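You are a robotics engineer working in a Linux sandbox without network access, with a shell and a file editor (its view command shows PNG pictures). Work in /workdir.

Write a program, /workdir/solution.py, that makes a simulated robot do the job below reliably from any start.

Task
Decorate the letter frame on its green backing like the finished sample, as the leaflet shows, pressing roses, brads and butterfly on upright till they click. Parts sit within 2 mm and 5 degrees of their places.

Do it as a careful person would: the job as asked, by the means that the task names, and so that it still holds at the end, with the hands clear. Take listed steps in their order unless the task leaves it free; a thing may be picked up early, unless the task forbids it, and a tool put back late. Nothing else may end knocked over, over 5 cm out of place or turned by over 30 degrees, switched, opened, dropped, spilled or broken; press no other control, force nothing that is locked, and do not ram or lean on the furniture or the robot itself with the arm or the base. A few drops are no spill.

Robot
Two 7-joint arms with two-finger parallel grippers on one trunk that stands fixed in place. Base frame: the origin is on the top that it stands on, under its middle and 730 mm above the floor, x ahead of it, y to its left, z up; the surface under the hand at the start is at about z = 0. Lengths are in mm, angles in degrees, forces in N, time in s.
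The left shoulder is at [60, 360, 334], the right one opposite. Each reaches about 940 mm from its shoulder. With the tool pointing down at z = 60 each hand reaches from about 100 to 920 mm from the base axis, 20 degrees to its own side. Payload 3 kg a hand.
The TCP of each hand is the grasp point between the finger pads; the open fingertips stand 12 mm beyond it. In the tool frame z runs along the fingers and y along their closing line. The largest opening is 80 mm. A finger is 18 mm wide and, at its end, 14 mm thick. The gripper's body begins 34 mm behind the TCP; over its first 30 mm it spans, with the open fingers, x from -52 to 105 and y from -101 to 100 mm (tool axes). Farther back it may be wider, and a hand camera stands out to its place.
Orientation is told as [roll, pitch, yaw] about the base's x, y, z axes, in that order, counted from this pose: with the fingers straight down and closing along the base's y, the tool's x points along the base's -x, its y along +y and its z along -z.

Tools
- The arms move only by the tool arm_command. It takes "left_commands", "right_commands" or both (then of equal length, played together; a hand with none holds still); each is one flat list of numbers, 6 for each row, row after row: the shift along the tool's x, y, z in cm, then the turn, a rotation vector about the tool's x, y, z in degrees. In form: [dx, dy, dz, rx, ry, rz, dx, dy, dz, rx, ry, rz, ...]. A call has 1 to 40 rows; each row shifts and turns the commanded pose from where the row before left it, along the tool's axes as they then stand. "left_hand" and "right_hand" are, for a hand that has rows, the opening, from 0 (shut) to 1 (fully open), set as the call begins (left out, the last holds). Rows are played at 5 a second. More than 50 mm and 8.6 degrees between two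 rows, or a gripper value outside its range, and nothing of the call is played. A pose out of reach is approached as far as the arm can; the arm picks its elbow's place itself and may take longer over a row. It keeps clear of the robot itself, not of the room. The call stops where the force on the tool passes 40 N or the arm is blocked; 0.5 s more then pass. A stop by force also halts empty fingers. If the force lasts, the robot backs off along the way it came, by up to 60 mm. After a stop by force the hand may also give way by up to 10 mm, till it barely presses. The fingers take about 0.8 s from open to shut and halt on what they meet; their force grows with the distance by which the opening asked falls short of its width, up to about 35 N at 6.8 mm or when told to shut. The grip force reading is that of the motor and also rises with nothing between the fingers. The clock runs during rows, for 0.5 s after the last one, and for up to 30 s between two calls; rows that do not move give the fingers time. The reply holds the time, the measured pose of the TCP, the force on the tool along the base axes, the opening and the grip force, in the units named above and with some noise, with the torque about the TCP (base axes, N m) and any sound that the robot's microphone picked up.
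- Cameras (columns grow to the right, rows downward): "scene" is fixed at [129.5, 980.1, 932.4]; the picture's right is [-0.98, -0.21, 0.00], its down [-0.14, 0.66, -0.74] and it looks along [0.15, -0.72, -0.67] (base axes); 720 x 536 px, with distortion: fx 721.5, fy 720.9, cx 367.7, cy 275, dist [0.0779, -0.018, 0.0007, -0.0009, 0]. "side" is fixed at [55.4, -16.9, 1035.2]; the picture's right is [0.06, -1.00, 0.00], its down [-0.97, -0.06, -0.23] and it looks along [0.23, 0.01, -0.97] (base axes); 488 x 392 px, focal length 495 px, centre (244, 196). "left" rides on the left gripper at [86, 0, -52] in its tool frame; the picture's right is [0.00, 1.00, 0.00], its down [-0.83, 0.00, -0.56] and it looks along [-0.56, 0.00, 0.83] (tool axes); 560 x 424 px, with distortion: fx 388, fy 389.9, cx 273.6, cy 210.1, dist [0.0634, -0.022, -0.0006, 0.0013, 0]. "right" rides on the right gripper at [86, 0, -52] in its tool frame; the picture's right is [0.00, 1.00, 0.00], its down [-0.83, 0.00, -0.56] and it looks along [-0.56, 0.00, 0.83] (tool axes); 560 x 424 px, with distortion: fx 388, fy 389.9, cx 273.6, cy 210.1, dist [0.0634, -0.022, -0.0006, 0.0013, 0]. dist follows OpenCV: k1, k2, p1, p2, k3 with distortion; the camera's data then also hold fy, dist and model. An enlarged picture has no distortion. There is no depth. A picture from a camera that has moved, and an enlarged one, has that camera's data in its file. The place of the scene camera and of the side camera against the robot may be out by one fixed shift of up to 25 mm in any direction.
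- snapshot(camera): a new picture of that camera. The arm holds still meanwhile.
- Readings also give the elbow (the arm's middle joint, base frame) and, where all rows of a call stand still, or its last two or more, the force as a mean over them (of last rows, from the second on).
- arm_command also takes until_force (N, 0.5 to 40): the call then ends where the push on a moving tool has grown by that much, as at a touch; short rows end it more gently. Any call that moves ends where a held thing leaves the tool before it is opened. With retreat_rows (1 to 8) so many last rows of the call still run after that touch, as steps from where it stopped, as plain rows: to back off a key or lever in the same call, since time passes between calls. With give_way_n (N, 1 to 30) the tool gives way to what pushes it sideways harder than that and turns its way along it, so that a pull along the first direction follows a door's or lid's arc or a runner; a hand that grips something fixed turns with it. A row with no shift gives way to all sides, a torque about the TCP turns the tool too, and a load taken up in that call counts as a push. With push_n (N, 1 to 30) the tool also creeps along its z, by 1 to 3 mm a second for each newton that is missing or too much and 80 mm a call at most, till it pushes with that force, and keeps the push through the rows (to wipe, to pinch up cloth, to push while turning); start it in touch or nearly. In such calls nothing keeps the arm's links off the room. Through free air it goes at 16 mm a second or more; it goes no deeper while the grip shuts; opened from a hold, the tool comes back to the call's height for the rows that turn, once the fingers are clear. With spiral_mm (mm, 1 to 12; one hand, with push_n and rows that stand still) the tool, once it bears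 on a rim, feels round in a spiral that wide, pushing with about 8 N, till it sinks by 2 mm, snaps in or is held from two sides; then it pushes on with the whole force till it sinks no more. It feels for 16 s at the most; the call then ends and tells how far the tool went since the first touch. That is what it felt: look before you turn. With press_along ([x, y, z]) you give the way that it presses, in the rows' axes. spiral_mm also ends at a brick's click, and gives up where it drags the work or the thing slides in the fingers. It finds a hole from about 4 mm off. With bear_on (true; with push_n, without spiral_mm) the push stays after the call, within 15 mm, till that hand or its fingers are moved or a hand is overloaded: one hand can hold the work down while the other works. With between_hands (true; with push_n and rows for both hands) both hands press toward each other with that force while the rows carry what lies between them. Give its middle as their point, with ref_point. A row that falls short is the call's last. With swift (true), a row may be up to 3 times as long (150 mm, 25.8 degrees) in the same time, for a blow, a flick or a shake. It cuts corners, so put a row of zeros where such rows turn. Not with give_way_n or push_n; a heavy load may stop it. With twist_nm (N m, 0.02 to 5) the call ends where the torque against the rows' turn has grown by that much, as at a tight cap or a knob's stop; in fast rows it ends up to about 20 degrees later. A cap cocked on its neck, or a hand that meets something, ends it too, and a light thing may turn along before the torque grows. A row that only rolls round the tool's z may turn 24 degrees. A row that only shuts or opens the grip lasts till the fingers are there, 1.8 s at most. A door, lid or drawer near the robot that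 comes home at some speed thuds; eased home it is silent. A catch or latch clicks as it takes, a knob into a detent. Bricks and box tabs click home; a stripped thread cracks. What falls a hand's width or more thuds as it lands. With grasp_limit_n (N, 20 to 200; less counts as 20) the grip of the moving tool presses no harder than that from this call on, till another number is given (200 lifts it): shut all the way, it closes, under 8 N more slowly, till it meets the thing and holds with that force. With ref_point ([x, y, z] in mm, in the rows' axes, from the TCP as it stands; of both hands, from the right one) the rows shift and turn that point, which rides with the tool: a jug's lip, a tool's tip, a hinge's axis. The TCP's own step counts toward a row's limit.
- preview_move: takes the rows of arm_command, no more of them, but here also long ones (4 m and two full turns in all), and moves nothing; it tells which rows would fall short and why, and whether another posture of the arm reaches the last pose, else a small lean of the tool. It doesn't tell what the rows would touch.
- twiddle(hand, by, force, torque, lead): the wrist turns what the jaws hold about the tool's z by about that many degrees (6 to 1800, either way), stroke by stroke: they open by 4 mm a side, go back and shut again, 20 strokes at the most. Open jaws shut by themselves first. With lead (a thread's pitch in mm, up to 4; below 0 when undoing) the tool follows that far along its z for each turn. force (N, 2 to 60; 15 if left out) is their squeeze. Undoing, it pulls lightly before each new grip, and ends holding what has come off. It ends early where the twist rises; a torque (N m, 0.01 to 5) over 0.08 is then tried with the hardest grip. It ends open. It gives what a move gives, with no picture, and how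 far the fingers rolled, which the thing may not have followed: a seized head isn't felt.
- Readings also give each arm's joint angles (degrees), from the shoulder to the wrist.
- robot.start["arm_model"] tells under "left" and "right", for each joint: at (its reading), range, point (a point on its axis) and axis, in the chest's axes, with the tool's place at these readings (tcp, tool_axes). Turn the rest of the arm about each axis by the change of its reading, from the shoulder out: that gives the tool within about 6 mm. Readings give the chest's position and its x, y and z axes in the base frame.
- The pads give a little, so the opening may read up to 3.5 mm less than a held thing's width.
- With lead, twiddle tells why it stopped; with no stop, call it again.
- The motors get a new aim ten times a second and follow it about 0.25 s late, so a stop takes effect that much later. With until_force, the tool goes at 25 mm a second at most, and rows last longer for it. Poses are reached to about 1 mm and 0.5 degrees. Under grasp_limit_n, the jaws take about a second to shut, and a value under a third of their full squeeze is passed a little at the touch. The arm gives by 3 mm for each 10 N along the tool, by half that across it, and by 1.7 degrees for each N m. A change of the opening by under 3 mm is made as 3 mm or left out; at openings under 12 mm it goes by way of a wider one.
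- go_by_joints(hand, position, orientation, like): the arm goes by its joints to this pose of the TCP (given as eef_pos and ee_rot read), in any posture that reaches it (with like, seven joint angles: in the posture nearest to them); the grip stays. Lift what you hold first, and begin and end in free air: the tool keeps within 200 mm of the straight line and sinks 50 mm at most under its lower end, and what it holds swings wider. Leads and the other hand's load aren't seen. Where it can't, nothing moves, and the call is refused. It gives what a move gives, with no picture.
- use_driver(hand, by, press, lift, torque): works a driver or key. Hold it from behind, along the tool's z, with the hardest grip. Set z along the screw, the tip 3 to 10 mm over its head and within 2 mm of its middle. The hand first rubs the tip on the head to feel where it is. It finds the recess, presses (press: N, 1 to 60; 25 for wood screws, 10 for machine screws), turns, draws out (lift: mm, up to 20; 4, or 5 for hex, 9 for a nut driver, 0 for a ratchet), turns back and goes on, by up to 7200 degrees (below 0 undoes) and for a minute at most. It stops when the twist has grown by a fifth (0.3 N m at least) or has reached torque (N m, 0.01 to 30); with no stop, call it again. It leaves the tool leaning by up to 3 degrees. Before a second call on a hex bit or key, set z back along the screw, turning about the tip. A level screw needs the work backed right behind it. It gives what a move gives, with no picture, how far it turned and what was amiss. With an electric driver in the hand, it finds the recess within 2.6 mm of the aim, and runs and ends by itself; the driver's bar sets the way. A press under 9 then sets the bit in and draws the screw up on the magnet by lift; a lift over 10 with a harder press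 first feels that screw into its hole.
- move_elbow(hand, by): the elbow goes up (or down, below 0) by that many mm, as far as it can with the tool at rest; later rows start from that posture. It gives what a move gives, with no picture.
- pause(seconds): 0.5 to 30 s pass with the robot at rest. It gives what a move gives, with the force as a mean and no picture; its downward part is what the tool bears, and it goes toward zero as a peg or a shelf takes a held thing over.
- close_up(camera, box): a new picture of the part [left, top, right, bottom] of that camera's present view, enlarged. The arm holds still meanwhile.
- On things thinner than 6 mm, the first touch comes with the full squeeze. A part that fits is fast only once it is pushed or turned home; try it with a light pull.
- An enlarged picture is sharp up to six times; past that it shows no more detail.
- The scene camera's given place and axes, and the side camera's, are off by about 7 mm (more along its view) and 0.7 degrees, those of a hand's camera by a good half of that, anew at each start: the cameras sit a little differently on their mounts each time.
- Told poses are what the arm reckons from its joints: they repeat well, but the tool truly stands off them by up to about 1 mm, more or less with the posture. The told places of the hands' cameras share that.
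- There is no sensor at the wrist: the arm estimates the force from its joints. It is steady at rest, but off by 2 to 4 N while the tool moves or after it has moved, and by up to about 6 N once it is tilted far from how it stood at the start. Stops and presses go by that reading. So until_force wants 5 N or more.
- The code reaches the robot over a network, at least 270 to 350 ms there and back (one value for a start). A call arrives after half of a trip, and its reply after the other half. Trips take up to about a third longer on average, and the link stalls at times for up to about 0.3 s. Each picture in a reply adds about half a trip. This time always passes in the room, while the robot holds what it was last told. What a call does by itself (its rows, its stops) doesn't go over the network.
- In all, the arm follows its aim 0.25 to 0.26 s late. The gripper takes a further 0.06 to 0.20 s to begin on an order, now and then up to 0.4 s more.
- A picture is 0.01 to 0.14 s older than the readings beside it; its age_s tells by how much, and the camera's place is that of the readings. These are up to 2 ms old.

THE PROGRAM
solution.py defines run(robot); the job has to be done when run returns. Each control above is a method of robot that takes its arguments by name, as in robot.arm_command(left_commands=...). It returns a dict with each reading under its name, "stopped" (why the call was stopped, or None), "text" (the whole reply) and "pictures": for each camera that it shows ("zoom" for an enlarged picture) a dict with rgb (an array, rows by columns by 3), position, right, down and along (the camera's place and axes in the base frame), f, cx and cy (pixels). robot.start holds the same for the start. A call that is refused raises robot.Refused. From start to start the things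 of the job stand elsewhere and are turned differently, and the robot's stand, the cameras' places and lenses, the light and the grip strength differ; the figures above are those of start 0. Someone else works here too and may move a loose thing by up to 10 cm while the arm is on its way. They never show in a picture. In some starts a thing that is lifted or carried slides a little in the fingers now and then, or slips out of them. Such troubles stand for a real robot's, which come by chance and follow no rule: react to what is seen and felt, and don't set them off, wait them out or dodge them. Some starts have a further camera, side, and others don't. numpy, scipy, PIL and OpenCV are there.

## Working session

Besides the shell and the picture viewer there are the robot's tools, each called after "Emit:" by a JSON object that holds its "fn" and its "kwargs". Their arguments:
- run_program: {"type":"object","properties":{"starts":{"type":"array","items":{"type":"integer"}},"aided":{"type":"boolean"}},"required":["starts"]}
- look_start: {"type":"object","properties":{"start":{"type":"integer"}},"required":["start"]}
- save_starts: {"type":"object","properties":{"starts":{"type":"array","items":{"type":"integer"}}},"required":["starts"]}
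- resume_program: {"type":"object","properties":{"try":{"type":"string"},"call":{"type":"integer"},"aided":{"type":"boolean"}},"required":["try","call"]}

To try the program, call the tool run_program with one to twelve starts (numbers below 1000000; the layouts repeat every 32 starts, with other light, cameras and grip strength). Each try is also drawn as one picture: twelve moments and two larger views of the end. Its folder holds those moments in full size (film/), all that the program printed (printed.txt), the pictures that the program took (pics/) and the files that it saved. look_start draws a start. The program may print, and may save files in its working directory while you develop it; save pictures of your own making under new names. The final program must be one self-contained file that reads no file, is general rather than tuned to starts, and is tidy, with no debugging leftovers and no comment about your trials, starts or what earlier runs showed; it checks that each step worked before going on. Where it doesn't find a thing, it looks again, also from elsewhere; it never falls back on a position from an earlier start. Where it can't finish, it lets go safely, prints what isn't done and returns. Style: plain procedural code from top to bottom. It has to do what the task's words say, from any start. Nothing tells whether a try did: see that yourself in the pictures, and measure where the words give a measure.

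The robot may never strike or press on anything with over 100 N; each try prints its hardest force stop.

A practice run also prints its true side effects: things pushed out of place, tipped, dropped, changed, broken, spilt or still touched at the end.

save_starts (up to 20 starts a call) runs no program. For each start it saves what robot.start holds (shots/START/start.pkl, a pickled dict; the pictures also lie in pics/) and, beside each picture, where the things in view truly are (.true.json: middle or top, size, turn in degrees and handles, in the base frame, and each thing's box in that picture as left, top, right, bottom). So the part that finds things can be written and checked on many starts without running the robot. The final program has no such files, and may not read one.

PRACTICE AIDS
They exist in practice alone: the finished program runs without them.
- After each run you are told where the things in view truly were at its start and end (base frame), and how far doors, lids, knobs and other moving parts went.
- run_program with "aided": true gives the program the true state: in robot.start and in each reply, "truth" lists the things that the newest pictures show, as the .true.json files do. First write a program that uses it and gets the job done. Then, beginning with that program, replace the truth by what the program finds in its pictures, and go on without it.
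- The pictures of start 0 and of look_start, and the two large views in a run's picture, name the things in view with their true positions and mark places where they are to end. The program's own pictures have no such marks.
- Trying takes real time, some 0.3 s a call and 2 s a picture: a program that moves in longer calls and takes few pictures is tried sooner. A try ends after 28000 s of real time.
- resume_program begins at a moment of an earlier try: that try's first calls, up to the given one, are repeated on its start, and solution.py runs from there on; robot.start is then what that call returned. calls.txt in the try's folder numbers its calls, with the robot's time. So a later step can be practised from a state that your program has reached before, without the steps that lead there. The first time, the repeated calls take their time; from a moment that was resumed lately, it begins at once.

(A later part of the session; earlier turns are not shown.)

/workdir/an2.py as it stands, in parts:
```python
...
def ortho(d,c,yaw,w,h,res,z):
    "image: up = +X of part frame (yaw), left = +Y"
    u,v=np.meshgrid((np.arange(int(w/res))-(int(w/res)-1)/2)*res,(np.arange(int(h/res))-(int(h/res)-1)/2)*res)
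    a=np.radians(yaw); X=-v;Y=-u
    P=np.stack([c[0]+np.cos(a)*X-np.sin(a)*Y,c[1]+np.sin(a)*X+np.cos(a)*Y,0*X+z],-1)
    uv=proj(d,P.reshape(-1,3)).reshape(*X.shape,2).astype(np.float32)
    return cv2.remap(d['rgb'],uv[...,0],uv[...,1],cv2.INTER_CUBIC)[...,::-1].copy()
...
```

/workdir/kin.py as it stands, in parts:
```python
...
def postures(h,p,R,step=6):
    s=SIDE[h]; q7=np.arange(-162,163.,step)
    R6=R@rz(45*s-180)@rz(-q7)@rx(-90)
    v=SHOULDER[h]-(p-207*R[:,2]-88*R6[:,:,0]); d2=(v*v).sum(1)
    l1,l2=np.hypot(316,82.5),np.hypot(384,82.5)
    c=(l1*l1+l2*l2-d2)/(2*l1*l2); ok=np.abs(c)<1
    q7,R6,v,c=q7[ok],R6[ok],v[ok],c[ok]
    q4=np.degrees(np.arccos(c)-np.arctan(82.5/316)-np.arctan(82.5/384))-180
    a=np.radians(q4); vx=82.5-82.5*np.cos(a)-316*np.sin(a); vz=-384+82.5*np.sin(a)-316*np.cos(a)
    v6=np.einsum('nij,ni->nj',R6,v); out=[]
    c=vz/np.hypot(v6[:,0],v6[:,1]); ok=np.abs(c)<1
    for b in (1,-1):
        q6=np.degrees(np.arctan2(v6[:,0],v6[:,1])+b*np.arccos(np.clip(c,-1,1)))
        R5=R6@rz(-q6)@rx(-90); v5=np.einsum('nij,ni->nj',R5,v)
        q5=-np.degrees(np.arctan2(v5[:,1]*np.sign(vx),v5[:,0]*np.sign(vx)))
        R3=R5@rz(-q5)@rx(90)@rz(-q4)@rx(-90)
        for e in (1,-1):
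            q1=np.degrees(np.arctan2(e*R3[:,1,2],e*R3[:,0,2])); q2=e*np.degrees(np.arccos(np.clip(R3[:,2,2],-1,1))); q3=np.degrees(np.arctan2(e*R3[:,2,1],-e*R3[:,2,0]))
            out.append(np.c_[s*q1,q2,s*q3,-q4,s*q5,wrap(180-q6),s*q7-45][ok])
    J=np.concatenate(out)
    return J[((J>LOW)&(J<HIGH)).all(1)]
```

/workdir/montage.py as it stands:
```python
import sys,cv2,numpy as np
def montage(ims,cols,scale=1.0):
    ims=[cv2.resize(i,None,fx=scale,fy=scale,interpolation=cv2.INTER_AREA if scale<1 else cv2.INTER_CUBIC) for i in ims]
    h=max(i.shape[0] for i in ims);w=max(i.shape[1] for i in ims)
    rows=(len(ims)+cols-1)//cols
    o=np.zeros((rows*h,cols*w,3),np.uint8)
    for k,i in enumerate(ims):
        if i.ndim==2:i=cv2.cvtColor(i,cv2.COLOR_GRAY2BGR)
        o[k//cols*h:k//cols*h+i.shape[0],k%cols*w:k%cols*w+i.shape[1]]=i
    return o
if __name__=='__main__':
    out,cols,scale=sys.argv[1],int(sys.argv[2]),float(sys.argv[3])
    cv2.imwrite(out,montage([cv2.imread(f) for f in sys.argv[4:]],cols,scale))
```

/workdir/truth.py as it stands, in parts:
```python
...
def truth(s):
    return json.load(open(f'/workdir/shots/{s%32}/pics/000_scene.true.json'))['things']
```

View /workdir/v/a.png

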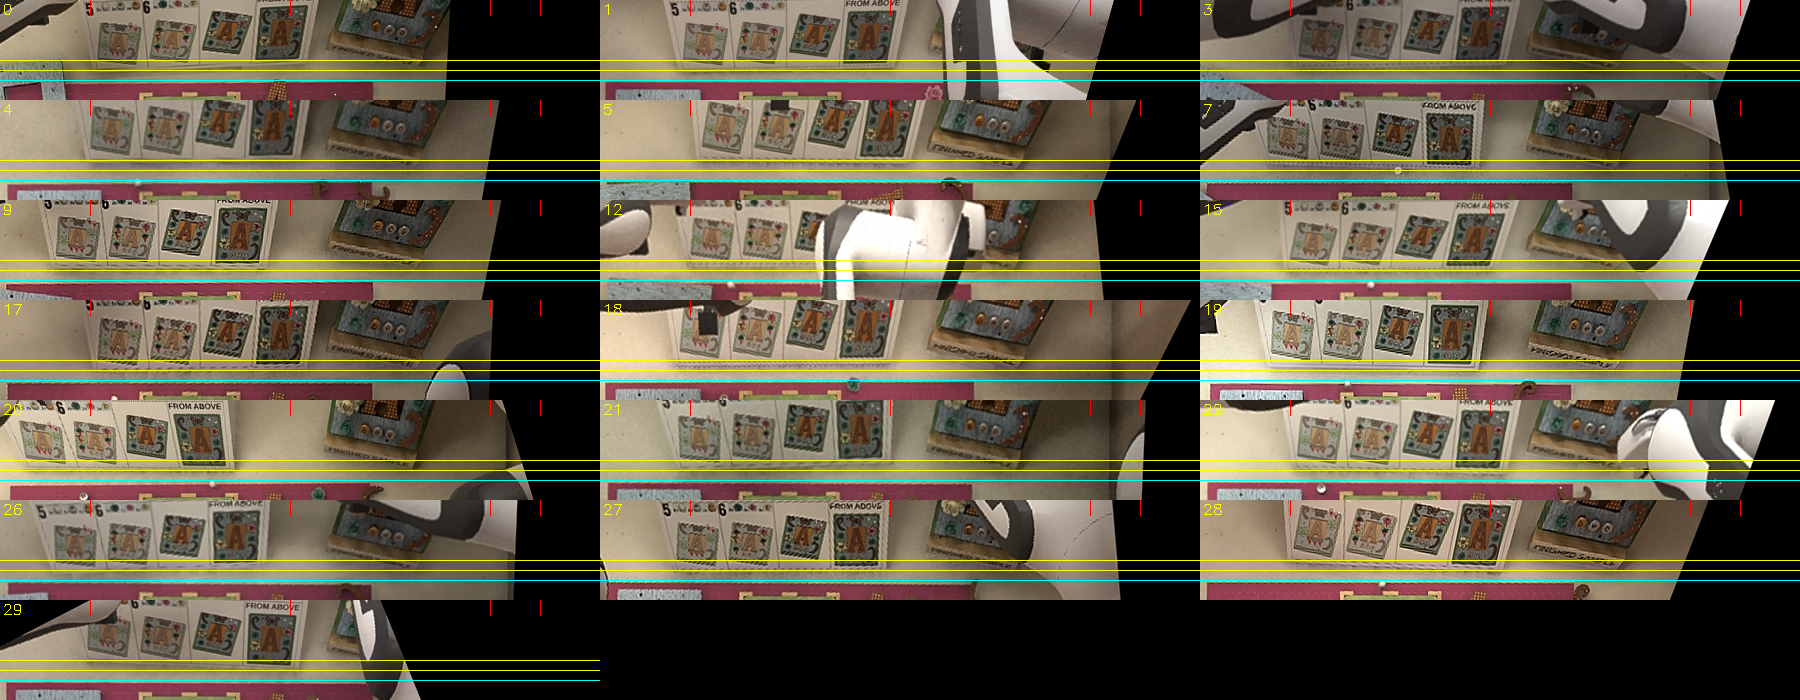

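View /workdir/v/b.png

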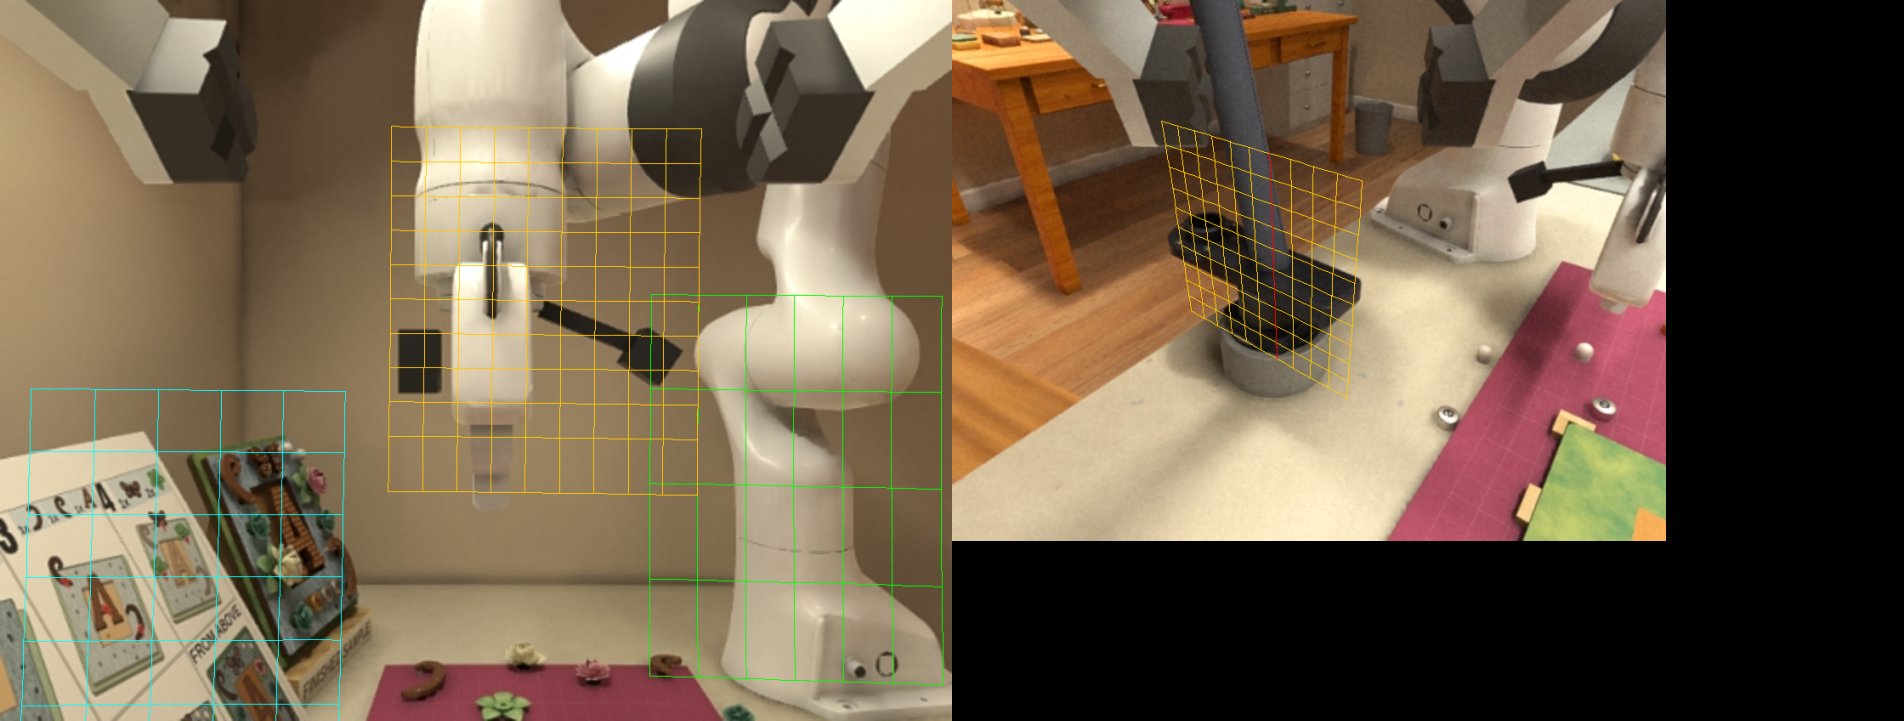

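```bash
cd /workdir
mkdir -p src; cat > src/10_arm.py <<'E'
# ---------------------------------------------------------------- geometry

UP = np.array([0.0, 0.0, 1.0])
DOWN = np.diag([-1.0, 1.0, -1.0])


def turn(axis, degrees):
    """Rotation matrices about x, y or z (axis 0, 1, 2) for one angle or many."""
    a = np.radians(degrees)
    i, j = (axis + 1) % 3, (axis + 2) % 3
    R = np.zeros(np.shape(a) + (3, 3))
    R[..., axis, axis] = 1
    R[..., i, i] = R[..., j, j] = np.cos(a)
    R[..., j, i] = np.sin(a)
    R[..., i, j] = -np.sin(a)
    return R


def twist(vector):
    """Rotation matrix of a rotation vector in degrees."""
    return Rotation.from_rotvec(vector, degrees=True).as_matrix()


def twist_of(R):
    return Rotation.from_matrix(R).as_rotvec(degrees=True)


def tool_axes(yaw, lean=0.0, roll=0.0):
    """Tool pointing down; a positive lean tips it about its closing line, raising the camera."""
    return turn(2, yaw) @ turn(1, lean) @ turn(0, roll) @ DOWN


def wrap(degrees, period=360.0):
    return (degrees + period / 2) % period - period / 2


def unit(v):
    return v / np.maximum(norm(v, axis=-1, keepdims=True), 1e-9)


def heading(v):
    return np.degrees(np.arctan2(v[1], v[0]))


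def tilt_of(R):
    return np.degrees(np.arccos(np.clip(R[2, 2], -1, 1)))


# ---------------------------------------------------------------- the arms' model

HANDS = ("left", "right")
OTHER = {"left": "right", "right": "left"}
MIRROR = {"left": -1.0, "right": 1.0}
SHOULDER = {"left": np.array([60.0, 360.0, 334.0]), "right": np.array([60.0, -360.0, 334.0])}
LINKS = [(0, 0, 0), (0, 0, -90), (0, 316, 90), (82.5, 0, 90), (-82.5, 384, -90), (0, 0, 90), (88, 0, 90)]
JOINT_LOW = np.array([-164.0, -99, -164, 6, -164, -33, -209])
JOINT_HIGH = np.array([164.0, 99, 164, 174, 164, 179, 119])
REST = np.array([12.0, -15, 0, 100, 0, 95, 0])

# Balls that cover an arm: link, centre in that link's axes, radius. Link 7 is the tool.
BALLS = np.array(
    [(1, 0, 0, z, 62) for z in (-65, 0, 65)]
    + [(2, 0, 0, z, 60) for z in (-230, -170, -110)] + [(2, 35, 35, -55, 58)]
    + [(3, 0, 0, z, 60) for z in (-52, 0, 52)] + [(3, -45, 45, 30, 58)]
    + [(4, 0, 0, -285, 60), (4, 0, 15, -225, 58), (4, 0, 60, -165, 40), (4, 0, 80, -115, 32),
       (4, 0, 80, -65, 38), (4, 0, 65, 0, 54), (4, 0, 0, 0, 54)]
    + [(6, 0, 0, z, 47) for z in (-35, 5, 45, 70)] + [(6, 38, 38, 80, 26), (6, 50, 50, 80, 22)]
    + [(7, 0, y, z, 25) for y in (-80, -48, -16, 16, 48, 80) for z in (-58, -98)]
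    + [(7, -36, 0, -56, 21), (7, 55, 0, -74, 12), (7, 87, 0, -54, 20)], float)
BALL_LINK, BALL_RADIUS = BALLS[:, 0].astype(int), BALLS[:, 4]
FINGERTIP = 12.0


def link_frames(hand, joints):
    """Origins and axes of the seven links and the tool for each row of joint readings."""
    s = MIRROR[hand]
    q = np.atleast_2d(joints) * [s, 1, s, -1, s, -1, s] + [0, 0, 0, 0, 0, 180, 45 * s]
    p, R = np.tile(SHOULDER[hand], (len(q), 1)), np.tile(np.eye(3), (len(q), 1, 1))
    origins, axes = [], []
    for i, (a, d, alpha) in enumerate(LINKS):
        p = p + R[:, :, 0] * a
        R = R @ turn(0, alpha) @ turn(2, q[:, i])
        p = p + R[:, :, 2] * d
        origins.append(p)
        axes.append(R)
    origins.append(p + R[:, :, 2] * 207)
    axes.append(R @ turn(2, 180 - 45 * s))
    return np.stack(origins, 1), np.stack(axes, 1)


def postures(hand, p, R, step=6.0):
    """All joint readings that put the tool at this pose, the last joint taken in steps."""
    s = MIRROR[hand]
    q7 = np.arange(-162, 163, step)
    R6 = R @ turn(2, 45 * s - 180 - q7) @ turn(0, -90)
    v = SHOULDER[hand] - (p - 207 * R[:, 2] - 88 * R6[:, :, 0])
    upper, fore = np.hypot(316, 82.5), np.hypot(384, 82.5)
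    bend = (upper ** 2 + fore ** 2 - (v * v).sum(1)) / (2 * upper * fore)
    q4 = np.arccos(np.clip(bend, -1, 1)) - np.arctan(82.5 / 316) - np.arctan(82.5 / 384) - np.pi
    across = np.sign(82.5 - 82.5 * np.cos(q4) - 316 * np.sin(q4))
    v6 = np.einsum("nij,ni->nj", R6, v)
    along = (82.5 * np.sin(q4) - 316 * np.cos(q4) - 384) / np.hypot(v6[:, 0], v6[:, 1])
    ok = (abs(bend) < 1) & (abs(along) < 1)
    q4, q7, R6, v, v6, across, along = (a[ok] for a in (np.degrees(q4), q7, R6, v, v6, across, along))
    found = []
    for wrist in (1, -1):
        q6 = np.degrees(np.arctan2(v6[:, 0], v6[:, 1]) + wrist * np.arccos(along))
        R5 = R6 @ turn(2, -q6) @ turn(0, -90)
        v5 = np.einsum("nij,ni->jn", R5, v)
        q5 = -np.degrees(np.arctan2(v5[1] * across, v5[0] * across))
        R3 = R5 @ turn(2, -q5) @ turn(0, 90) @ turn(2, -q4) @ turn(0, -90)
        for e in (1, -1):
            q1 = np.degrees(np.arctan2(e * R3[:, 1, 2], e * R3[:, 0, 2]))
            q2 = e * np.degrees(np.arccos(np.clip(R3[:, 2, 2], -1, 1)))
            q3 = np.degrees(np.arctan2(e * R3[:, 2, 1], -e * R3[:, 2, 0]))
            found.append(np.c_[s * q1, q2, s * q3, -q4, s * q5, wrap(180 - q6), s * q7 - 45])
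    J = np.concatenate(found)
    return J[((J > JOINT_LOW + 1) & (J < JOINT_HIGH - 1)).all(1)]


def ball_centres(origins, axes):
    return origins[:, BALL_LINK] + np.einsum("nkij,kj->nki", axes[:, BALL_LINK], BALLS[:, 1:4])


def box_distance(c, low, high):
    return norm(np.maximum(np.maximum(np.subtract(low, c), c - high), 0), axis=-1)


def room_distance(job, c):
    """Distance of points from the walls, the leaflet and sample, the pole and the fixed cameras."""
    x, y, z = c[..., 0], c[..., 1], c[..., 2]
    middle = job.backing[0][1]
    display = np.maximum.reduce([(515 + 0.5 * z - x) / 1.118, z - 272, y - middle - 370])
    rise = np.maximum(z - 120, 0)
    pole = np.hypot(x + 0.09 * rise, y) - 22 - 0.2 * rise
    foot = np.minimum(box_distance(c, (-125, -30, 85), (72, 30, 122)), np.maximum(np.hypot(x, y) - 47, z - 90))
    chair = np.maximum(x + 170, z - 260)
    cameras = [norm(c - place, axis=-1) - 60 for place in job.fixed_cameras]
    return np.minimum.reduce([745 - x, y - middle + 625, display, pole, foot, chair] + cameras)


def column_distance(hand, c):
    """Distance of points from the foot and the column that carry an arm."""
    d = c - SHOULDER[hand] * [1, 1, 0]
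    column = np.maximum(np.hypot(d[..., 0], d[..., 1]) - np.interp(d[..., 2], (20, 130), (74, 58)), d[..., 2] - 300)
    return np.minimum(column, box_distance(d, (-140, -70, 0), (-20, 70, 110)) - 25)


def clearance(job, hand, joints, floor=0.0, other=REST):
    """Free space round an arm in each posture: to the room, the other arm, itself and a level floor."""
    c = ball_centres(*link_frames(hand, joints))
    fixed = np.minimum.reduce([room_distance(job, c), column_distance(OTHER[hand], c), c[..., 2] - floor])
    outer, inner = BALL_LINK >= 4, BALL_LINK <= 2
    fixed[:, outer] = np.minimum(fixed[:, outer], column_distance(hand, c[:, outer]))
    gaps = [(fixed - BALL_RADIUS).min(1)]
    far = ball_centres(*link_frames(OTHER[hand], other))
    wrist = (BALL_LINK >= 6) | (BALL_LINK == 4) & (BALLS[:, 3] > -100)
    pairs = [(c[:, wrist], BALL_RADIUS[wrist], c[:, inner], BALL_RADIUS[inner]), (c, BALL_RADIUS, far, BALL_RADIUS)]
    for a, ra, b, rb in pairs:
        squared = (a * a).sum(2)[:, :, None] + (b * b).sum(2)[:, None] - 2 * a @ b.transpose(0, 2, 1)
        gaps.append((np.sqrt(np.maximum(squared, 0)) - ra[:, None] - rb).min((1, 2)))
    return np.minimum.reduce(gaps)


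def strain(hand, joints):
    """How awkward each posture is: near a joint's end, near a singularity, or with the elbow swung out."""
    origins, axes = link_frames(hand, joints)
    spin = axes[:, :7, :, 2]
    jacobian = np.concatenate([np.cross(spin, origins[:, 7:] - origins[:, :7]) / 300, spin], 2)
    weakest = np.linalg.svd(jacobian, compute_uv=False)[:, -1]
    room = np.minimum(joints - JOINT_LOW, JOINT_HIGH - joints) / [15, 12, 15, 9, 15, 12, 20]
    return (4 * (np.maximum(1 - room, 0) ** 2).sum(1) + 6 * np.maximum(1 - weakest / 0.2, 0) ** 2
            + (joints[:, 2] / 110) ** 2 + (joints[:, 4] / 160) ** 2 + (joints[:, 0] / 130) ** 2)
E
cat > src/00_head.py <<'E'
"""Decorates the letter frame: finds the parts with the hand cameras and sets them on their pegs in the leaflet's order."""
from types import SimpleNamespace

import cv2
import numpy as np
from numpy.linalg import norm
from scipy.optimize import least_squares
from scipy.spatial.transform import Rotation


E
cat > build.py <<'E'
import glob,sys
def source(skip=()):
    return '\n\n'.join(open(f).read().rstrip()+'\n' for f in sorted(glob.glob('/workdir/src/*.py')) if not any(k in f for k in skip))
def load():
    import types; m=types.ModuleType('sol'); exec(compile(source(),'sol','exec'),m.__dict__); return m
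if __name__=='__main__':
    s=source()
    for f in sys.argv[1:]: s+='\n\n'+open(f).read()
    open('/workdir/solution.py','w').write(s)
E
cat > an3.py <<'E'
from build import load; from truth import truth
import numpy as np,pickle,time,cv2
globals().update({k:v for k,v in load().__dict__.items() if k[0]!='_'})
from an2 import ortho
def yb_of(s):
    S=pickle.load(open(f'shots/{s}/start.pkl','rb'))
    best=max(('scene','side'),key=lambda c:-S['pictures'][c]['along'][2]); o=ortho(S['pictures'][best],(354,0),0,800,100,2,13).astype(float)+3
    m=((o[...,2]/o[...,1]>1.25)&(o[...,1]/o[...,0]>1.6)).astype(np.float32); m=cv2.blur(m,(41,41)); return 400-2*np.argmax(m[25])
if __name__=='__main__':
  for s in range(32):
    job=SimpleNamespace(backing=(np.array([354,yb_of(s),14]),np.eye(3)),fixed_cameras=[])
    for t in truth(s):
        x,y,z=t['centre']; rl=np.hypot(x-60,y-360); rr=np.hypot(x-60,y+360)
        if not(min(rl,rr)<200 and max(rl,rr)>720 or x<150 or x>485): continue
        out=[]
        for h in HANDS:
            best=(1e9,)
            for lean in (-15,0,15,30,45):
                for yaw in range(-180,180,15):
                    R=tool_axes(yaw,lean); p=np.array([x,y,t['foot_top_z'][0]+15.]); J=postures(h,p,R,9)
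                    if not len(J): continue
                    cl=clearance(job,h,J); c=strain(h,J)+(lean/30)**2+np.maximum(1-cl/30,0)**2*6+100*(cl<0); i=np.argmin(c)
                    if c[i]<best[0]: best=(round(c[i],1),lean,yaw,int(cl[i]),J[i].astype(int).tolist())
            out.append(best)
        print(s,int(job.backing[0][1]),t['name'][:6],(int(x),int(y)),*[f'{b[0]} l{b[1]} y{b[2]} c{b[3]} {b[4]}'.replace(', ',',') if b[0]<50 else '-' for b in out],sep=' | ')
E
time python3 an3.py | sed 's/ | / /g'
```

```text
0 -22 curled (195, -358) 1.0 l-15 y-150 c21 [57,60,24,81,-10,38,-72] 1.6 l-15 y165 c21 [-1,26,-14,160,-144,-10,-36]
1 -182 curled (160, -425) 4.4 l30 y15 c11 [58,84,44,44,-16,60,90] 2.5 l-15 y-180 c15 [-11,25,4,163,146,-6,27]
1 -182 leaf c (250, -413) 0.5 l-15 y-135 c30 [63,70,18,57,-4,46,-63] 1.0 l-15 y-150 c30 [-8,26,14,154,137,-18,18]
1 -182 steel  (120, -147) 0.3 l0 y165 c38 [48,35,28,129,-43,24,-81] 0.9 l0 y165 c38 [9,22,37,167,-110,14,-9]
2 -114 teal f (208, -452) 2.4 l15 y105 c23 [51,93,71,48,-86,60,-153] 1.0 l-15 y135 c30 [-9,29,-37,158,-126,-21,-54]
3 0 pearl  (128, -38) 0.9 l-15 y120 c21 [39,29,33,142,-26,30,-144] 0.9 l-15 y135 c21 [40,25,21,166,-22,-14,-54]
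4 88 steel  (218, 465) 1.1 l15 y0 c38 [13,35,-49,156,-123,-21,90] 3.0 l30 y-105 c15 [55,80,40,56,-70,30,-144]
4 88 pearl  (486, 196) 0.4 l-15 y-15 c25 [24,27,0,150,8,-12,0] 0.6 l-15 y15 c25 [47,49,5,96,-31,25,63]
5 -4 bronze (213, 346) 1.1 l-15 y165 c30 [-7,26,26,159,138,-16,45] 0.3 l0 y-180 c31 [49,64,38,77,-44,53,-81]
6 -108 leaf c (225, -388) 0.3 l0 y135 c31 [61,69,27,60,-31,56,-135] 1.1 l15 y30 c38 [2,25,9,157,143,-14,-162]
6 -108 teal f (218, -479) 2.2 l30 y105 c19 [64,79,26,50,-47,26,-153] 1.1 l15 y15 c38 [-19,27,5,153,141,-15,-171]
7 96 bronze (180, 448) 1.1 l-15 y-180 c30 [-21,24,7,159,147,-12,18] 4.1 l30 y-30 c13 [62,81,33,43,-3,52,99]
7 96 pearl  (512, 76) 6.6 l45 y-165 c6 [31,33,5,127,-108,38,-27] 6.6 l45 y165 c6 [70,46,-23,109,-69,27,-45]
8 -216 teal f (174, -470) - 1.1 l-15 y135 c30 [-22,27,-33,158,-135,-17,-54]
11 -96 pink f (214, -464) 3.2 l30 y105 c13 [57,77,35,58,-65,28,-144] 1.0 l-15 y120 c30 [-24,27,-26,155,-134,-20,-36]
11 -96 teal f (229, -345) 0.3 l0 y150 c38 [55,60,28,77,-33,49,-117] 1.0 l-15 y-165 c30 [-16,28,36,158,129,-20,54]
11 -96 steel  (58, -53) 6.8 l45 y15 c4 [7,55,53,149,-3,10,72] 6.7 l45 y15 c4 [16,35,47,154,14,32,36]
12 -204 teal f (220, -475) 2.2 l30 y105 c19 [65,76,23,54,-45,25,-153] 1.1 l15 y15 c44 [-20,26,7,153,142,-16,-171]
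13 -44 pink f (155, -425) 4.7 l30 y15 c9 [58,82,42,46,-14,59,90] 3.2 l-15 y-180 c12 [-11,24,4,164,146,-6,27]
13 -44 pearl  (147, 10) 1.0 l-15 y165 c20 [35,24,31,154,-3,13,-126] 0.4 l0 y-150 c26 [25,30,37,148,-71,18,-81]
14 -216 teal f (233, -408) 0.5 l-15 y-150 c30 [57,73,30,56,-18,52,-72] 1.0 l-15 y135 c30 [-9,27,-25,156,-132,-19,-36]
14 -216 brass  (488, -272) 0.7 l-15 y-15 c23 [48,59,10,76,-32,36,63] 0.5 l-15 y15 c23 [7,26,5,153,5,-14,-9]
15 -194 teal f (250, -368) 0.3 l0 y165 c37 [60,64,22,67,-26,52,-108] 1.0 l-15 y-150 c30 [-10,28,27,155,129,-21,36]
15 -194 teal f (156, -457) - 1.4 l-15 y165 c24 [-31,25,8,161,145,-10,27]
16 -4 steel  (487, 136) 0.6 l-15 y-15 c24 [37,28,-6,145,8,-8,9] 0.6 l-15 y-15 c24 [38,45,12,102,-43,33,99]
16 -4 pearl  (245, 372) 1.0 l15 y-30 c34 [0,28,15,154,137,-17,-153] 0.3 l0 y-180 c30 [57,68,29,64,-33,54,-90]
17 -64 pink f (209, -398) 0.5 l-15 y-150 c30 [59,67,26,65,-12,47,-72] 1.1 l-15 y165 c30 [6,27,-32,159,-136,-16,-54]
20 98 bronze (212, 428) 1.0 l-15 y-150 c30 [-2,28,-34,158,-132,-19,-54] 1.4 l30 y-30 c30 [54,78,38,52,-9,50,99]
20 98 steel  (159, 432) 2.5 l-15 y-180 c16 [-13,24,4,163,144,-7,27] 5.8 l30 y-15 c12 [60,87,45,37,-18,63,90]
22 6 teal f (186, -379) 0.9 l-15 y-150 c22 [60,62,23,74,-8,41,-72] 1.4 l-15 y135 c24 [-30,25,-2,162,-150,-8,-18]
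23 -46 teal f (189, -392) 0.9 l-15 y-165 c23 [55,71,35,63,-23,53,-81] 1.1 l-15 y-165 c29 [-2,23,10,162,145,-11,27]
24 -4 steel  (140, -9) 0.6 l-15 y-150 c24 [31,27,32,157,-17,-1,-72] 0.6 l-15 y165 c24 [26,26,36,158,-14,3,-90]
24 -4 pearl  (486, 63) 0.6 l-15 y15 c25 [33,30,-1,131,-53,12,99] 0.6 l-15 y15 c25 [41,37,0,119,-37,11,63]
25 -94 leaf c (232, -358) 0.3 l0 y135 c37 [58,62,24,73,-28,50,-135] 1.0 l-15 y-165 c30 [-14,27,30,156,134,-19,45]
25 -94 pink f (160, -451) 8.3 l45 y30 c1 [55,85,45,47,0,48,90] 1.4 l-15 y165 c24 [-14,26,-30,161,-145,-10,-63]
26 94 bronze (180, 414) 1.2 l-15 y165 c26 [-2,23,3,162,148,-9,18] 2.3 l30 y-30 c17 [54,72,34,65,-4,42,99]
26 94 steel  (203, 346) 1.1 l-15 y-180 c28 [17,25,-25,160,-141,-14,-45] 0.5 l0 y150 c25 [55,60,29,79,-34,49,-54]
27 56 bronze (200, 396) 1.1 l-15 y-180 c30 [-18,25,19,159,144,-14,36] 0.6 l-15 y150 c27 [51,72,41,65,-32,49,-63]
29 -86 teal f (235, -417) 0.6 l-15 y-135 c30 [55,74,34,57,-25,48,-54] 1.0 l-15 y-165 c30 [-18,26,19,155,138,-18,27]
30 88 bronze (222, 379) 1.1 l15 y-30 c31 [4,25,9,157,145,-14,-162] 0.5 l-15 y-180 c30 [54,72,35,58,-22,60,-99]
30 88 steel  (174, 434) 1.2 l-15 y-180 c27 [0,25,-32,161,-148,-11,-63] 4.2 l45 y-30 c14 [58,76,30,56,20,46,81]
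31 -104 pink f (188, -456) 3.0 l15 y105 c12 [57,85,53,48,-67,53,-153] 1.1 l-15 y165 c30 [0,29,-41,159,-133,-17,-72]
31 -104 teal f (208, -407) 0.5 l-15 y-150 c30 [60,69,26,60,-12,49,-72] 1.1 l-15 y165 c30 [4,27,-32,158,-138,-16,-54]
31 -104 pearl  (129, 9) 1.1 l-15 y-135 c19 [38,27,28,162,-8,-11,-63] 1.1 l-15 y150 c19 [34,28,31,157,-15,-3,-72]
real	0m14.041s
user	0m13.669s
sys	0m0.396s
```

```bash
cd /workdir; cat > src/20_motion.py <<'E'
# ---------------------------------------------------------------- moving

CRUISE_FLOOR = 62.0
STILL = [0.0] * 6


class Setback(Exception):
    """A step did not come off; the caller looks again and tries anew."""


def pose(job, hand):
    """The tool's measured place and axes."""
    turned = Rotation.from_euler("xyz", job.now[hand + "_ee_rot"], degrees=True).as_matrix()
    return np.array(job.now[hand + "_eef_pos"], float), turned @ DOWN


def joints_now(job, hand):
    return np.array(job.now[hand + "_joint angles"], float)


def opening_now(job, hand):
    return job.now[hand + "_opening"]


def force_now(job, hand):
    return np.array(job.now[hand + "_wrist_force"], float)


def play(job, hand, rows, opening=None, **options):
    """One arm_command for one hand."""
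    options[hand + "_commands"] = [float(v) for row in rows for v in row]
    if opening is not None:
        options[hand + "_hand"] = float(np.clip(opening / 80, 0, 1))
    job.now = job.robot.arm_command(**options)
    if job.now["stopped"]:
        job.aim[hand] = pose(job, hand)
    return job.now["stopped"]


def slide(job, hand, p, R=None, speed=150.0, rest=0, **options):
    """Moves the tool on a straight line; gives the reason if the move was stopped."""
    p0, R0 = job.aim[hand]
    R = R0 if R is None else R
    spin = twist_of(R0.T @ R)
    count = int(np.ceil(max(norm(p - p0) / (0.2 * speed), norm(spin) / 8, 1)))
    rows = [np.r_[(R0 @ twist(spin * i / count)).T @ (p - p0) / count / 10, spin / count] for i in range(count)]
    rows += [STILL] * rest
    job.aim[hand] = (np.array(p, float), R)
    for first in range(0, len(rows), 40):
        if play(job, hand, rows[first:first + 40], **options):
            break
    if norm(pose(job, hand)[0] - job.aim[hand][0]) > 6:
        job.aim[hand] = pose(job, hand)
    return job.now["stopped"]


def steer(job, hand, p, R, speed=100.0, tolerance=0.15):
    """Moves the tool to a pose and trims the aim until the readings agree with it."""
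    slide(job, hand, p, R, speed, rest=1)
    for _ in range(4):
        here, axes = pose(job, hand)
        if job.now["stopped"] or norm(p - here) > 4:
            raise Setback("the arm did not get to its place")
        if norm(p - here) < tolerance and norm(twist_of(R @ axes.T)) < tolerance:
            return
        slide(job, hand, job.aim[hand][0] + p - here, R @ axes.T @ job.aim[hand][1], rest=1)


def between(a, b, step=4.0):
    return np.linspace(a, b, int(abs(b - a).max() / step) + 2)


def way_is_free(job, hand, a, b, needed):
    path = between(a, b)
    tips = link_frames(hand, path)[0][:, 7, 2]
    other = joints_now(job, OTHER[hand])
    return (tips.min() >= min(tips[0], tips[-1], CRUISE_FLOOR + 45) - 3
            and room_distance(job, link_frames(hand, path)[0][:, 7]).min() > needed + 20
            and clearance(job, hand, path, CRUISE_FLOOR - needed, other).min() >= needed)


def find_way(job, hand, start, goal):
    """Postures to pass through from start to goal, all clear of the room and the robot."""
    other = joints_now(job, OTHER[hand])
    ends = np.array([start, goal])
    most = min(clearance(job, hand, ends, 0, other).min(), room_distance(job, link_frames(hand, ends)[0][:, 7]).min() - 20)
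    for needed in (min(25, most - 2), min(10, most - 5)):
        if way_is_free(job, hand, start, goal, needed):
            return [goal]
        share = job.random.uniform(0, 1, (600, 1))
        vias = start + share * (goal - start) + job.random.normal(0, 1, (600, 7)) * job.random.uniform(3, 35, (600, 1))
        vias += job.random.uniform(0, 1, (600, 1)) ** 2 * (REST - vias) * [1, 1, 1, 1, 0, 1, 0]
        vias = np.clip(vias, JOINT_LOW + 8, JOINT_HIGH - 8)
        vias = vias[clearance(job, hand, vias, CRUISE_FLOOR, other) > 30]
        vias = vias[np.argsort(norm(vias - start, axis=1) + norm(vias - goal, axis=1))][:120]
        outward, inward = [], []
        for via in vias:
            leaves, arrives = way_is_free(job, hand, start, via, needed), way_is_free(job, hand, via, goal, needed)
            if leaves and arrives:
                return [via, goal]
            outward += [via] * leaves
            inward += [via] * arrives
        for a in outward[:6]:
            for b in inward[:6]:
                if way_is_free(job, hand, a, b, needed):
                    return [a, b, goal]
    raise Setback("no free way for the arm")


def swing(job, hand, goal, target=None):
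    """Takes the arm by its joints to a posture, in legs short enough to keep to the checked way."""
    stops = [joints_now(job, hand)]
    for corner in find_way(job, hand, stops[0], goal):
        stops += list(between(stops[-1], corner, 75.0)[1:])
    origins, axes = link_frames(hand, np.array(stops))
    for i in range(1, len(stops)):
        p, R = target if target and i == len(stops) - 1 else (origins[i, 7], axes[i, 7])
        angles = Rotation.from_matrix(R @ DOWN).as_euler("xyz", degrees=True)
        try:
            job.now = job.robot.go_by_joints(hand=hand, position=p.tolist(), orientation=angles.tolist(), like=stops[i].tolist())
        except job.robot.Refused as refusal:
            raise Setback(f"the arm refused a move: {refusal}")
        job.aim[hand] = (p, R)
        if job.now["stopped"] or norm(pose(job, hand)[0] - p) > 8:
            job.aim[hand] = pose(job, hand)
            raise Setback("the arm was stopped on its way")


def park(job, hand):
    if abs(joints_now(job, hand) - REST).max() > 5:
        swing(job, hand, REST)


def posture_cost(job, hand, joints, floor=0.0):
    free = clearance(job, hand, joints, floor)
    return strain(hand, joints) + 6 * np.maximum(1 - free / 30, 0) ** 2 + 100 * (free < 3)


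def best_posture(job, hand, p, R, near, floor=0.0, pull=1.0):
    """The easiest posture for a tool pose, with a liking for those near a given one; and its cost."""
    J = postures(hand, p, R)
    if not len(J):
        return None, np.inf
    cost = posture_cost(job, hand, J, floor) + pull * (norm(J - near, axis=1) / 150) ** 2
    return J[np.argmin(cost)], cost.min()


def go_to(job, hand, p, R, near=None):
    """Takes the tool through free air to a pose, after getting the other arm out of the way."""
    park(job, OTHER[hand])
    J, cost = best_posture(job, hand, p, R, joints_now(job, hand) if near is None else near, pull=1 if near is None else 8)
    if cost > 100:
        raise Setback("a pose is out of reach")
    swing(job, hand, J, (p, R))
E
cat > dev_head.py <<'E'
import pickle,time,os
def spy(job):
    class Spy:
        Refused=job.robot.Refused
        def __init__(s,r): s.r=r; s.start=r.start; s.n=0
        def __getattr__(s,k):
            def f(**a):
                s.n+=1; r=getattr(s.r,k)(**a)
                if k in('snapshot','close_up'): return r
                h=a.get('hand') or ('left' if 'left_commands' in a else 'right')
                extra=[l for l in r['text'].split('\n') if not l.startswith(('t:','left','right','chest'))]
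                opts={k:v for k,v in a.items() if k not in('hand','position','orientation','like') and 'commands' not in k}
                print(f"  [{s.n}] t{r.get('t')} {k[:3]} {h[0]} {r.get(h+'_eef_pos')} {r.get(h+'_ee_rot')} F{r.get(h+'_wrist_force')} o{r.get(h+'_opening')}/{r.get(h+'_finger_force')} J{np.round(r.get(h+'_joint angles',0)).astype(int).tolist()}".replace(', ',','),opts or '',*extra)
                return r
            return f
    job.robot=Spy(job.robot)
def new_job(robot,yb=0):
    job=SimpleNamespace(robot=robot,now=robot.start,random=np.random.default_rng(0),backing=(np.array([354.,yb,14]),np.eye(3)),
        fixed_cameras=[robot.start['pictures'][c]['position'] for c in('scene','side') if c in robot.start['pictures']])
    job.aim={h:pose(job,h) for h in HANDS}; spy(job); return job
E
python3 - <<'E'
from an3 import *
import json
json.dump([float(yb_of(s)) for s in range(32)],open('yb.json','w')); print(open('yb.json').read())
E
cat > run4.py <<'E'
def run(robot):
    s=int(os.getcwd().split('start')[-1])%32
    job=new_job(robot,__import__('json').load(open('/workdir/yb.json'))[s])
    T=robot.start['truth']
    for t in T:
        x,y,z=t['centre']; rl=np.hypot(x-60,y-360); rr=np.hypot(x-60,y+360)
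        if not(min(rl,rr)<170 and max(rl,rr)>720 or x<150 or x>485): continue
        for h in HANDS:
            best=(1e9,)
            for lean in (-15,0,15,30,45):
                for yaw in range(-180,180,15):
                    R=tool_axes(yaw,lean); p=np.array([x,y,t['foot_top_z'][0]+15.]); J=postures(h,p,R,9)
                    if not len(J): continue
                    c=posture_cost(job,h,J)+(lean/30)**2; i=np.argmin(c)
                    if c[i]<best[0]: best=(c[i],lean,yaw,J[i],p,R)
            if best[0]>20: continue
            c,lean,yaw,J,p,R=best; print('TRY',t['name'],h,round(c,1),lean,yaw,J.round(),p)
            try:
                go_to(job,h,p-R[:,2]*80,R,J); 
                steer(job,h,p+UP*30,R)
                print(robot.preview_move(**{h+'_commands':list(R.T@UP*-3)+[0,0,0]})['text'][:400])
                slide(job,h,p-R[:,2]*80)
            except Setback as e: print('SETBACK',e)
E
python3 build.py dev_head.py run4.py
```

```text
[-22.0, -182.0, -114.0, 0.0, 88.0, -4.0, -108.0, 96.0, -216.0, 86.0, -24.0, -96.0, -204.0, -44.0, -216.0, -194.0, -4.0, -64.0, 0.0, 78.0, 98.0, 96.0, 6.0, -46.0, -4.0, -94.0, 94.0, 56.0, -16.0, -86.0, 88.0, -104.0]
```

Emit:
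{"fn": "run_program", "kwargs": {"starts": [13,11,20], "aided": true}}

```text
start 13: the program crashed; ended at 6 s after 3 calls; force stops 0; side effects: none; picture: runs/006_start13/film.png
truly, at the start (base frame, mm): crackled frame middle [370.0, 200.0, 17.0], turned -90.0 degrees; dotted letter middle [444.0, -392.0, 13.0], turned 130.0 degrees; curled swirl middle [158.0, -262.0, 8.0], turned 100.0 degrees; long swirl middle [187.0, -158.0, 11.0], turned 88.0 degrees; leaf collar middle [275.0, -379.0, 10.0], turned -65.0 degrees; leaf collar middle [440.0, -282.0, 10.0], turned 16.0 degrees; cream frame rose middle [347.0, -247.0, 16.0], turned -155.0 degrees; pink frame rose middle [155.0, -425.0, 10.0], turned 18.0 degrees; teal frame rose middle [456.0, -186.0, 15.0], turned 52.0 degrees; teal frame rose middle [171.0, 45.0, 15.0], turned -43.0 degrees; teal frame rose middle [196.0, -95.0, 15.0], turned 167.0 degrees; bronze butterfly middle [163.0, 192.0, 11.0], turned -58.0 degrees; brass letter brad middle [228.0, -254.0, 12.0], turned 152.0 degrees; steel letter brad middle [213.0, 82.0, 12.0], turned 80.0 degrees; steel letter brad middle [174.0, 100.0, 12.0], turned -8.0 degrees; pearl brad middle [147.0, 10.0, 8.0], turned -119.0 degrees
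truly, at the end (base frame, mm): crackled frame middle [370.0, 200.0, 17.0], turned -90.0 degrees; dotted letter middle [444.0, -392.0, 13.0], turned 130.0 degrees; curled swirl middle [158.0, -262.0, 8.0], turned 100.0 degrees; long swirl middle [187.0, -158.0, 11.0], turned 88.0 degrees; leaf collar middle [275.0, -379.0, 10.0], turned -65.0 degrees; leaf collar middle [440.0, -282.0, 10.0], turned 16.0 degrees; cream frame rose middle [347.0, -247.0, 16.0], turned -155.0 degrees; pink frame rose middle [155.0, -425.0, 10.0], turned 18.0 degrees; teal frame rose middle [456.0, -186.0, 15.0], turned 52.0 degrees; teal frame rose middle [171.0, 45.0, 15.0], turned -43.0 degrees; teal frame rose middle [196.0, -95.0, 15.0], turned 167.0 degrees; bronze butterfly middle [163.0, 192.0, 11.0], turned -58.0 degrees; brass letter brad middle [228.0, -254.0, 12.0], turned 152.0 degrees; steel letter brad middle [213.0, 82.0, 12.0], turned 80.0 degrees; steel letter brad middle [174.0, 100.0, 12.0], turned -8.0 degrees; pearl brad middle [147.0, 10.0, 8.0], turned -119.0 degrees
TRY pink frame rose left 4.7 30 15 [ 58.  83.  42.  47. -14.  59.  90.] [ 155. -425.   15.]
  [1] t2.4 go_ r [511.4,-263.8,569.4] [0.1,-0.1,11.7] F[-1.3,1.2,-0.1] o80.0/0.0 J[11,-15,1,100,0,95,0] 
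  [2] t5.1 go_ l [193.3,-414.9,83.6] [0.1,29.9,15.2] F[-1.1,-1.6,-0.5] o80.0/0.1 J[57,70,34,54,-2,62,86] 
  [3] t6.2 arm l [189.1,-415.7,79.6] [0.0,29.9,15.2] F[-1.7,-1.7,0.3] o80.0/0.2 J[57,71,34,54,-2,61,87] 
SETBACK the arm did not get to its place
TRY pink frame rose right 3.2 -15 -180 [-12.  25.   4. 165. 146.  -7.  27.] [ 155. -425.   15.]
Traceback (most recent call last):
  File "solution.py", line 382, in run
    go_to(job,h,p-R[:,2]*80,R,J);
    ~~~~~^^^^^^^^^^^^^^^^^^^^^^^
  File "solution.py", line 335, in go_to
    park(job, OTHER[hand])
    ~~~~^^^^^^^^^^^^^^^^^^
  File "solution.py", line 316, in park
    swing(job, hand, REST)
    ~~~~~^^^^^^^^^^^^^^^^^
  File "solution.py", line 298, in swing
    for corner in find_way(job, hand, stops[0], goal):
                  ~~~~~~~~^^^^^^^^^^^^^^^^^^^^^^^^^^^
  File "solution.py", line 286, in find_way
    outward += [via] * leaves
               ~~~~~~^~~~~~~~
TypeError: can't multiply sequence by non-int of type 'numpy.bool'

start 11: the program crashed; ended at 8 s after 4 calls; force stops 0; side effects: none; picture: runs/006_start11/film.png
truly, at the start (base frame, mm): crackled frame middle [379.0, 170.0, 17.0], turned 178.0 degrees; dotted letter middle [418.0, -270.0, 13.0], turned -98.0 degrees; curled swirl middle [469.0, -344.0, 11.0], turned 95.0 degrees; long swirl middle [423.0, -471.0, 9.0], turned 28.0 degrees; leaf collar middle [310.0, -272.0, 10.0], turned -90.0 degrees; leaf collar middle [311.0, -357.0, 10.0], turned -65.0 degrees; cream frame rose middle [398.0, -383.0, 16.0], turned 133.0 degrees; pink frame rose middle [214.0, -464.0, 16.0], turned -64.0 degrees; teal frame rose middle [229.0, -345.0, 15.0], turned -136.0 degrees; teal frame rose middle [156.0, -122.0, 10.0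], turned -149.0 degrees; teal frame rose middle [156.0, -232.0, 10.0], turned 155.0 degrees; bronze butterfly middle [217.0, 71.0, 13.0], turned 145.0 degrees; brass letter brad middle [197.0, -59.0, 12.0], turned -74.0 degrees; steel letter brad middle [342.0, 26.0, 12.0], turned 105.0 degrees; steel letter brad middle [58.0, -53.0, 6.0], turned -176.0 degrees; pearl brad middle [164.0, 269.0, 8.0], turned -150.0 degrees
truly, at the end (base frame, mm): crackled frame middle [379.0, 170.0, 17.0], turned 178.0 degrees; dotted letter middle [418.0, -270.0, 13.0], turned -98.0 degrees; curled swirl middle [469.0, -344.0, 11.0], turned 95.0 degrees; long swirl middle [423.0, -471.0, 9.0], turned 28.0 degrees; leaf collar middle [310.0, -272.0, 10.0], turned -90.0 degrees; leaf collar middle [311.0, -357.0, 10.0], turned -65.0 degrees; cream frame rose middle [398.0, -383.0, 16.0], turned 133.0 degrees; pink frame rose middle [214.0, -464.0, 16.0], turned -64.0 degrees; teal frame rose middle [229.0, -345.0, 15.0], turned -136.0 degrees; teal frame rose middle [156.0, -122.0, 10.0], turned -149.0 degrees; teal frame rose middle [156.0, -232.0, 10.0], turned 155.0 degrees; bronze butterfly middle [217.0, 71.0, 13.0], turned 145.0 degrees; brass letter brad middle [197.0, -59.0, 12.0], turned -74.0 degrees; steel letter brad middle [342.0, 26.0, 12.0], turned 105.0 degrees; steel letter brad middle [58.0, -53.0, 6.0], turned -176.0 degrees; pearl brad middle [164.0, 269.0, 8.0], turned -150.0 degrees
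TRY teal frame rose left 0.3 0 -135 [ 59.  59.  23.  78. -27.  48. -45.] [ 229. -345.   21.]
  [1] t2.3 go_ r [511.6,-263.5,569.7] [-0.1,-0.1,12.2] F[0.2,-0.3,1.7] o80.0/0.0 J[11,-15,1,100,0,95,0] 
  [2] t4.3 go_ l [396.7,-190.2,182.8] [2.8,2.1,-70.9] F[-0.2,-0.4,-1.1] o80.0/0.0 J[44,28,17,103,-14,52,-3] 
SETBACK the arm refused a move: it found no way there; nothing moved
TRY teal frame rose right 1.0 -15 -150 [ -0.  27.  23. 157. 137. -18.  36.] [ 229. -345.   21.]
  [4] t7.9 go_ l [511.4,264.0,569.5] [-0.1,0.1,-12.0] F[1.0,0.2,-2.4] o80.0/0.1 J[12,-15,0,100,0,95,0] 
Traceback (most recent call last):
  File "solution.py", line 382, in run
    go_to(job,h,p-R[:,2]*80,R,J);
    ~~~~~^^^^^^^^^^^^^^^^^^^^^^^
  File "solution.py", line 339, in go_to
    swing(job, hand, J, (p, R))
    ~~~~~^^^^^^^^^^^^^^^^^^^^^^
  File "solution.py", line 298, in swing
    for corner in find_way(job, hand, stops[0], goal):
                  ~~~~~~~~^^^^^^^^^^^^^^^^^^^^^^^^^^^
  File "solution.py", line 286, in find_way
    outward += [via] * leaves
               ~~~~~~^~~~~~~~
TypeError: can't multiply sequence by non-int of type 'numpy.bool'

start 20: the program crashed; ended at 2 s after 1 calls; force stops 0; side effects: none; picture: runs/006_start20/film.png
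truly, at the start (base frame, mm): crackled frame middle [346.0, 372.0, 17.0], turned -2.0 degrees; dotted letter middle [418.0, -70.0, 13.0], turned -98.0 degrees; curled swirl middle [389.0, -159.0, 11.0], turned 93.0 degrees; long swirl middle [456.0, -262.0, 9.0], turned 62.0 degrees; leaf collar middle [310.0, -72.0, 10.0], turned -90.0 degrees; leaf collar middle [295.0, -137.0, 10.0], turned -92.0 degrees; cream frame rose middle [221.0, -280.0, 12.0], turned -5.0 degrees; pink frame rose middle [217.0, -213.0, 16.0], turned -1.0 degrees; teal frame rose middle [462.0, -162.0, 15.0], turned 98.0 degrees; teal frame rose middle [162.0, -85.0, 10.0], turned 149.0 degrees; teal frame rose middle [189.0, -165.0, 15.0], turned 16.0 degrees; bronze butterfly middle [212.0, 428.0, 13.0], turned 110.0 degrees; brass letter brad middle [182.0, 183.0, 12.0], turned 166.0 degrees; steel letter brad middle [463.0, 303.0, 12.0], turned 34.0 degrees; steel letter brad middle [159.0, 432.0, 6.0], turned -3.0 degrees; pearl brad middle [430.0, 214.0, 14.0], turned 143.0 degrees
truly, at the end (base frame, mm): crackled frame middle [346.0, 372.0, 17.0], turned -2.0 degrees; dotted letter middle [418.0, -70.0, 13.0], turned -98.0 degrees; curled swirl middle [389.0, -159.0, 11.0], turned 93.0 degrees; long swirl middle [456.0, -262.0, 9.0], turned 62.0 degrees; leaf collar middle [310.0, -72.0, 10.0], turned -90.0 degrees; leaf collar middle [295.0, -137.0, 10.0], turned -92.0 degrees; cream frame rose middle [221.0, -280.0, 12.0], turned -5.0 degrees; pink frame rose middle [217.0, -213.0, 16.0], turned -1.0 degrees; teal frame rose middle [462.0, -162.0, 15.0], turned 98.0 degrees; teal frame rose middle [162.0, -85.0, 10.0], turned 149.0 degrees; teal frame rose middle [189.0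, -165.0, 15.0], turned 16.0 degrees; bronze butterfly middle [212.0, 428.0, 13.0], turned 110.0 degrees; brass letter brad middle [182.0, 183.0, 12.0], turned 166.0 degrees; steel letter brad middle [463.0, 303.0, 12.0], turned 34.0 degrees; steel letter brad middle [159.0, 432.0, 6.0], turned -3.0 degrees; pearl brad middle [430.0, 214.0, 14.0], turned 143.0 degrees
TRY bronze butterfly left 1.0 -15 -150 [  -2.   28.  -35.  158. -132.  -19.  -54.] [212. 428.  21.]
  [1] t1.9 go_ r [511.3,-265.0,569.1] [0.0,0.0,11.9] F[-0.5,0.9,-0.6] o80.0/0.1 J[11,-15,1,100,0,95,0] 
Traceback (most recent call last):
  File "solution.py", line 382, in run
    go_to(job,h,p-R[:,2]*80,R,J);
    ~~~~~^^^^^^^^^^^^^^^^^^^^^^^
  File "solution.py", line 339, in go_to
    swing(job, hand, J, (p, R))
    ~~~~~^^^^^^^^^^^^^^^^^^^^^^
  File "solution.py", line 298, in swing
    for corner in find_way(job, hand, stops[0], goal):
                  ~~~~~~~~^^^^^^^^^^^^^^^^^^^^^^^^^^^
  File "solution.py", line 286, in find_way
    outward += [via] * leaves
               ~~~~~~^~~~~~~~
TypeError: can't multiply sequence by non-int of type 'numpy.bool'
```

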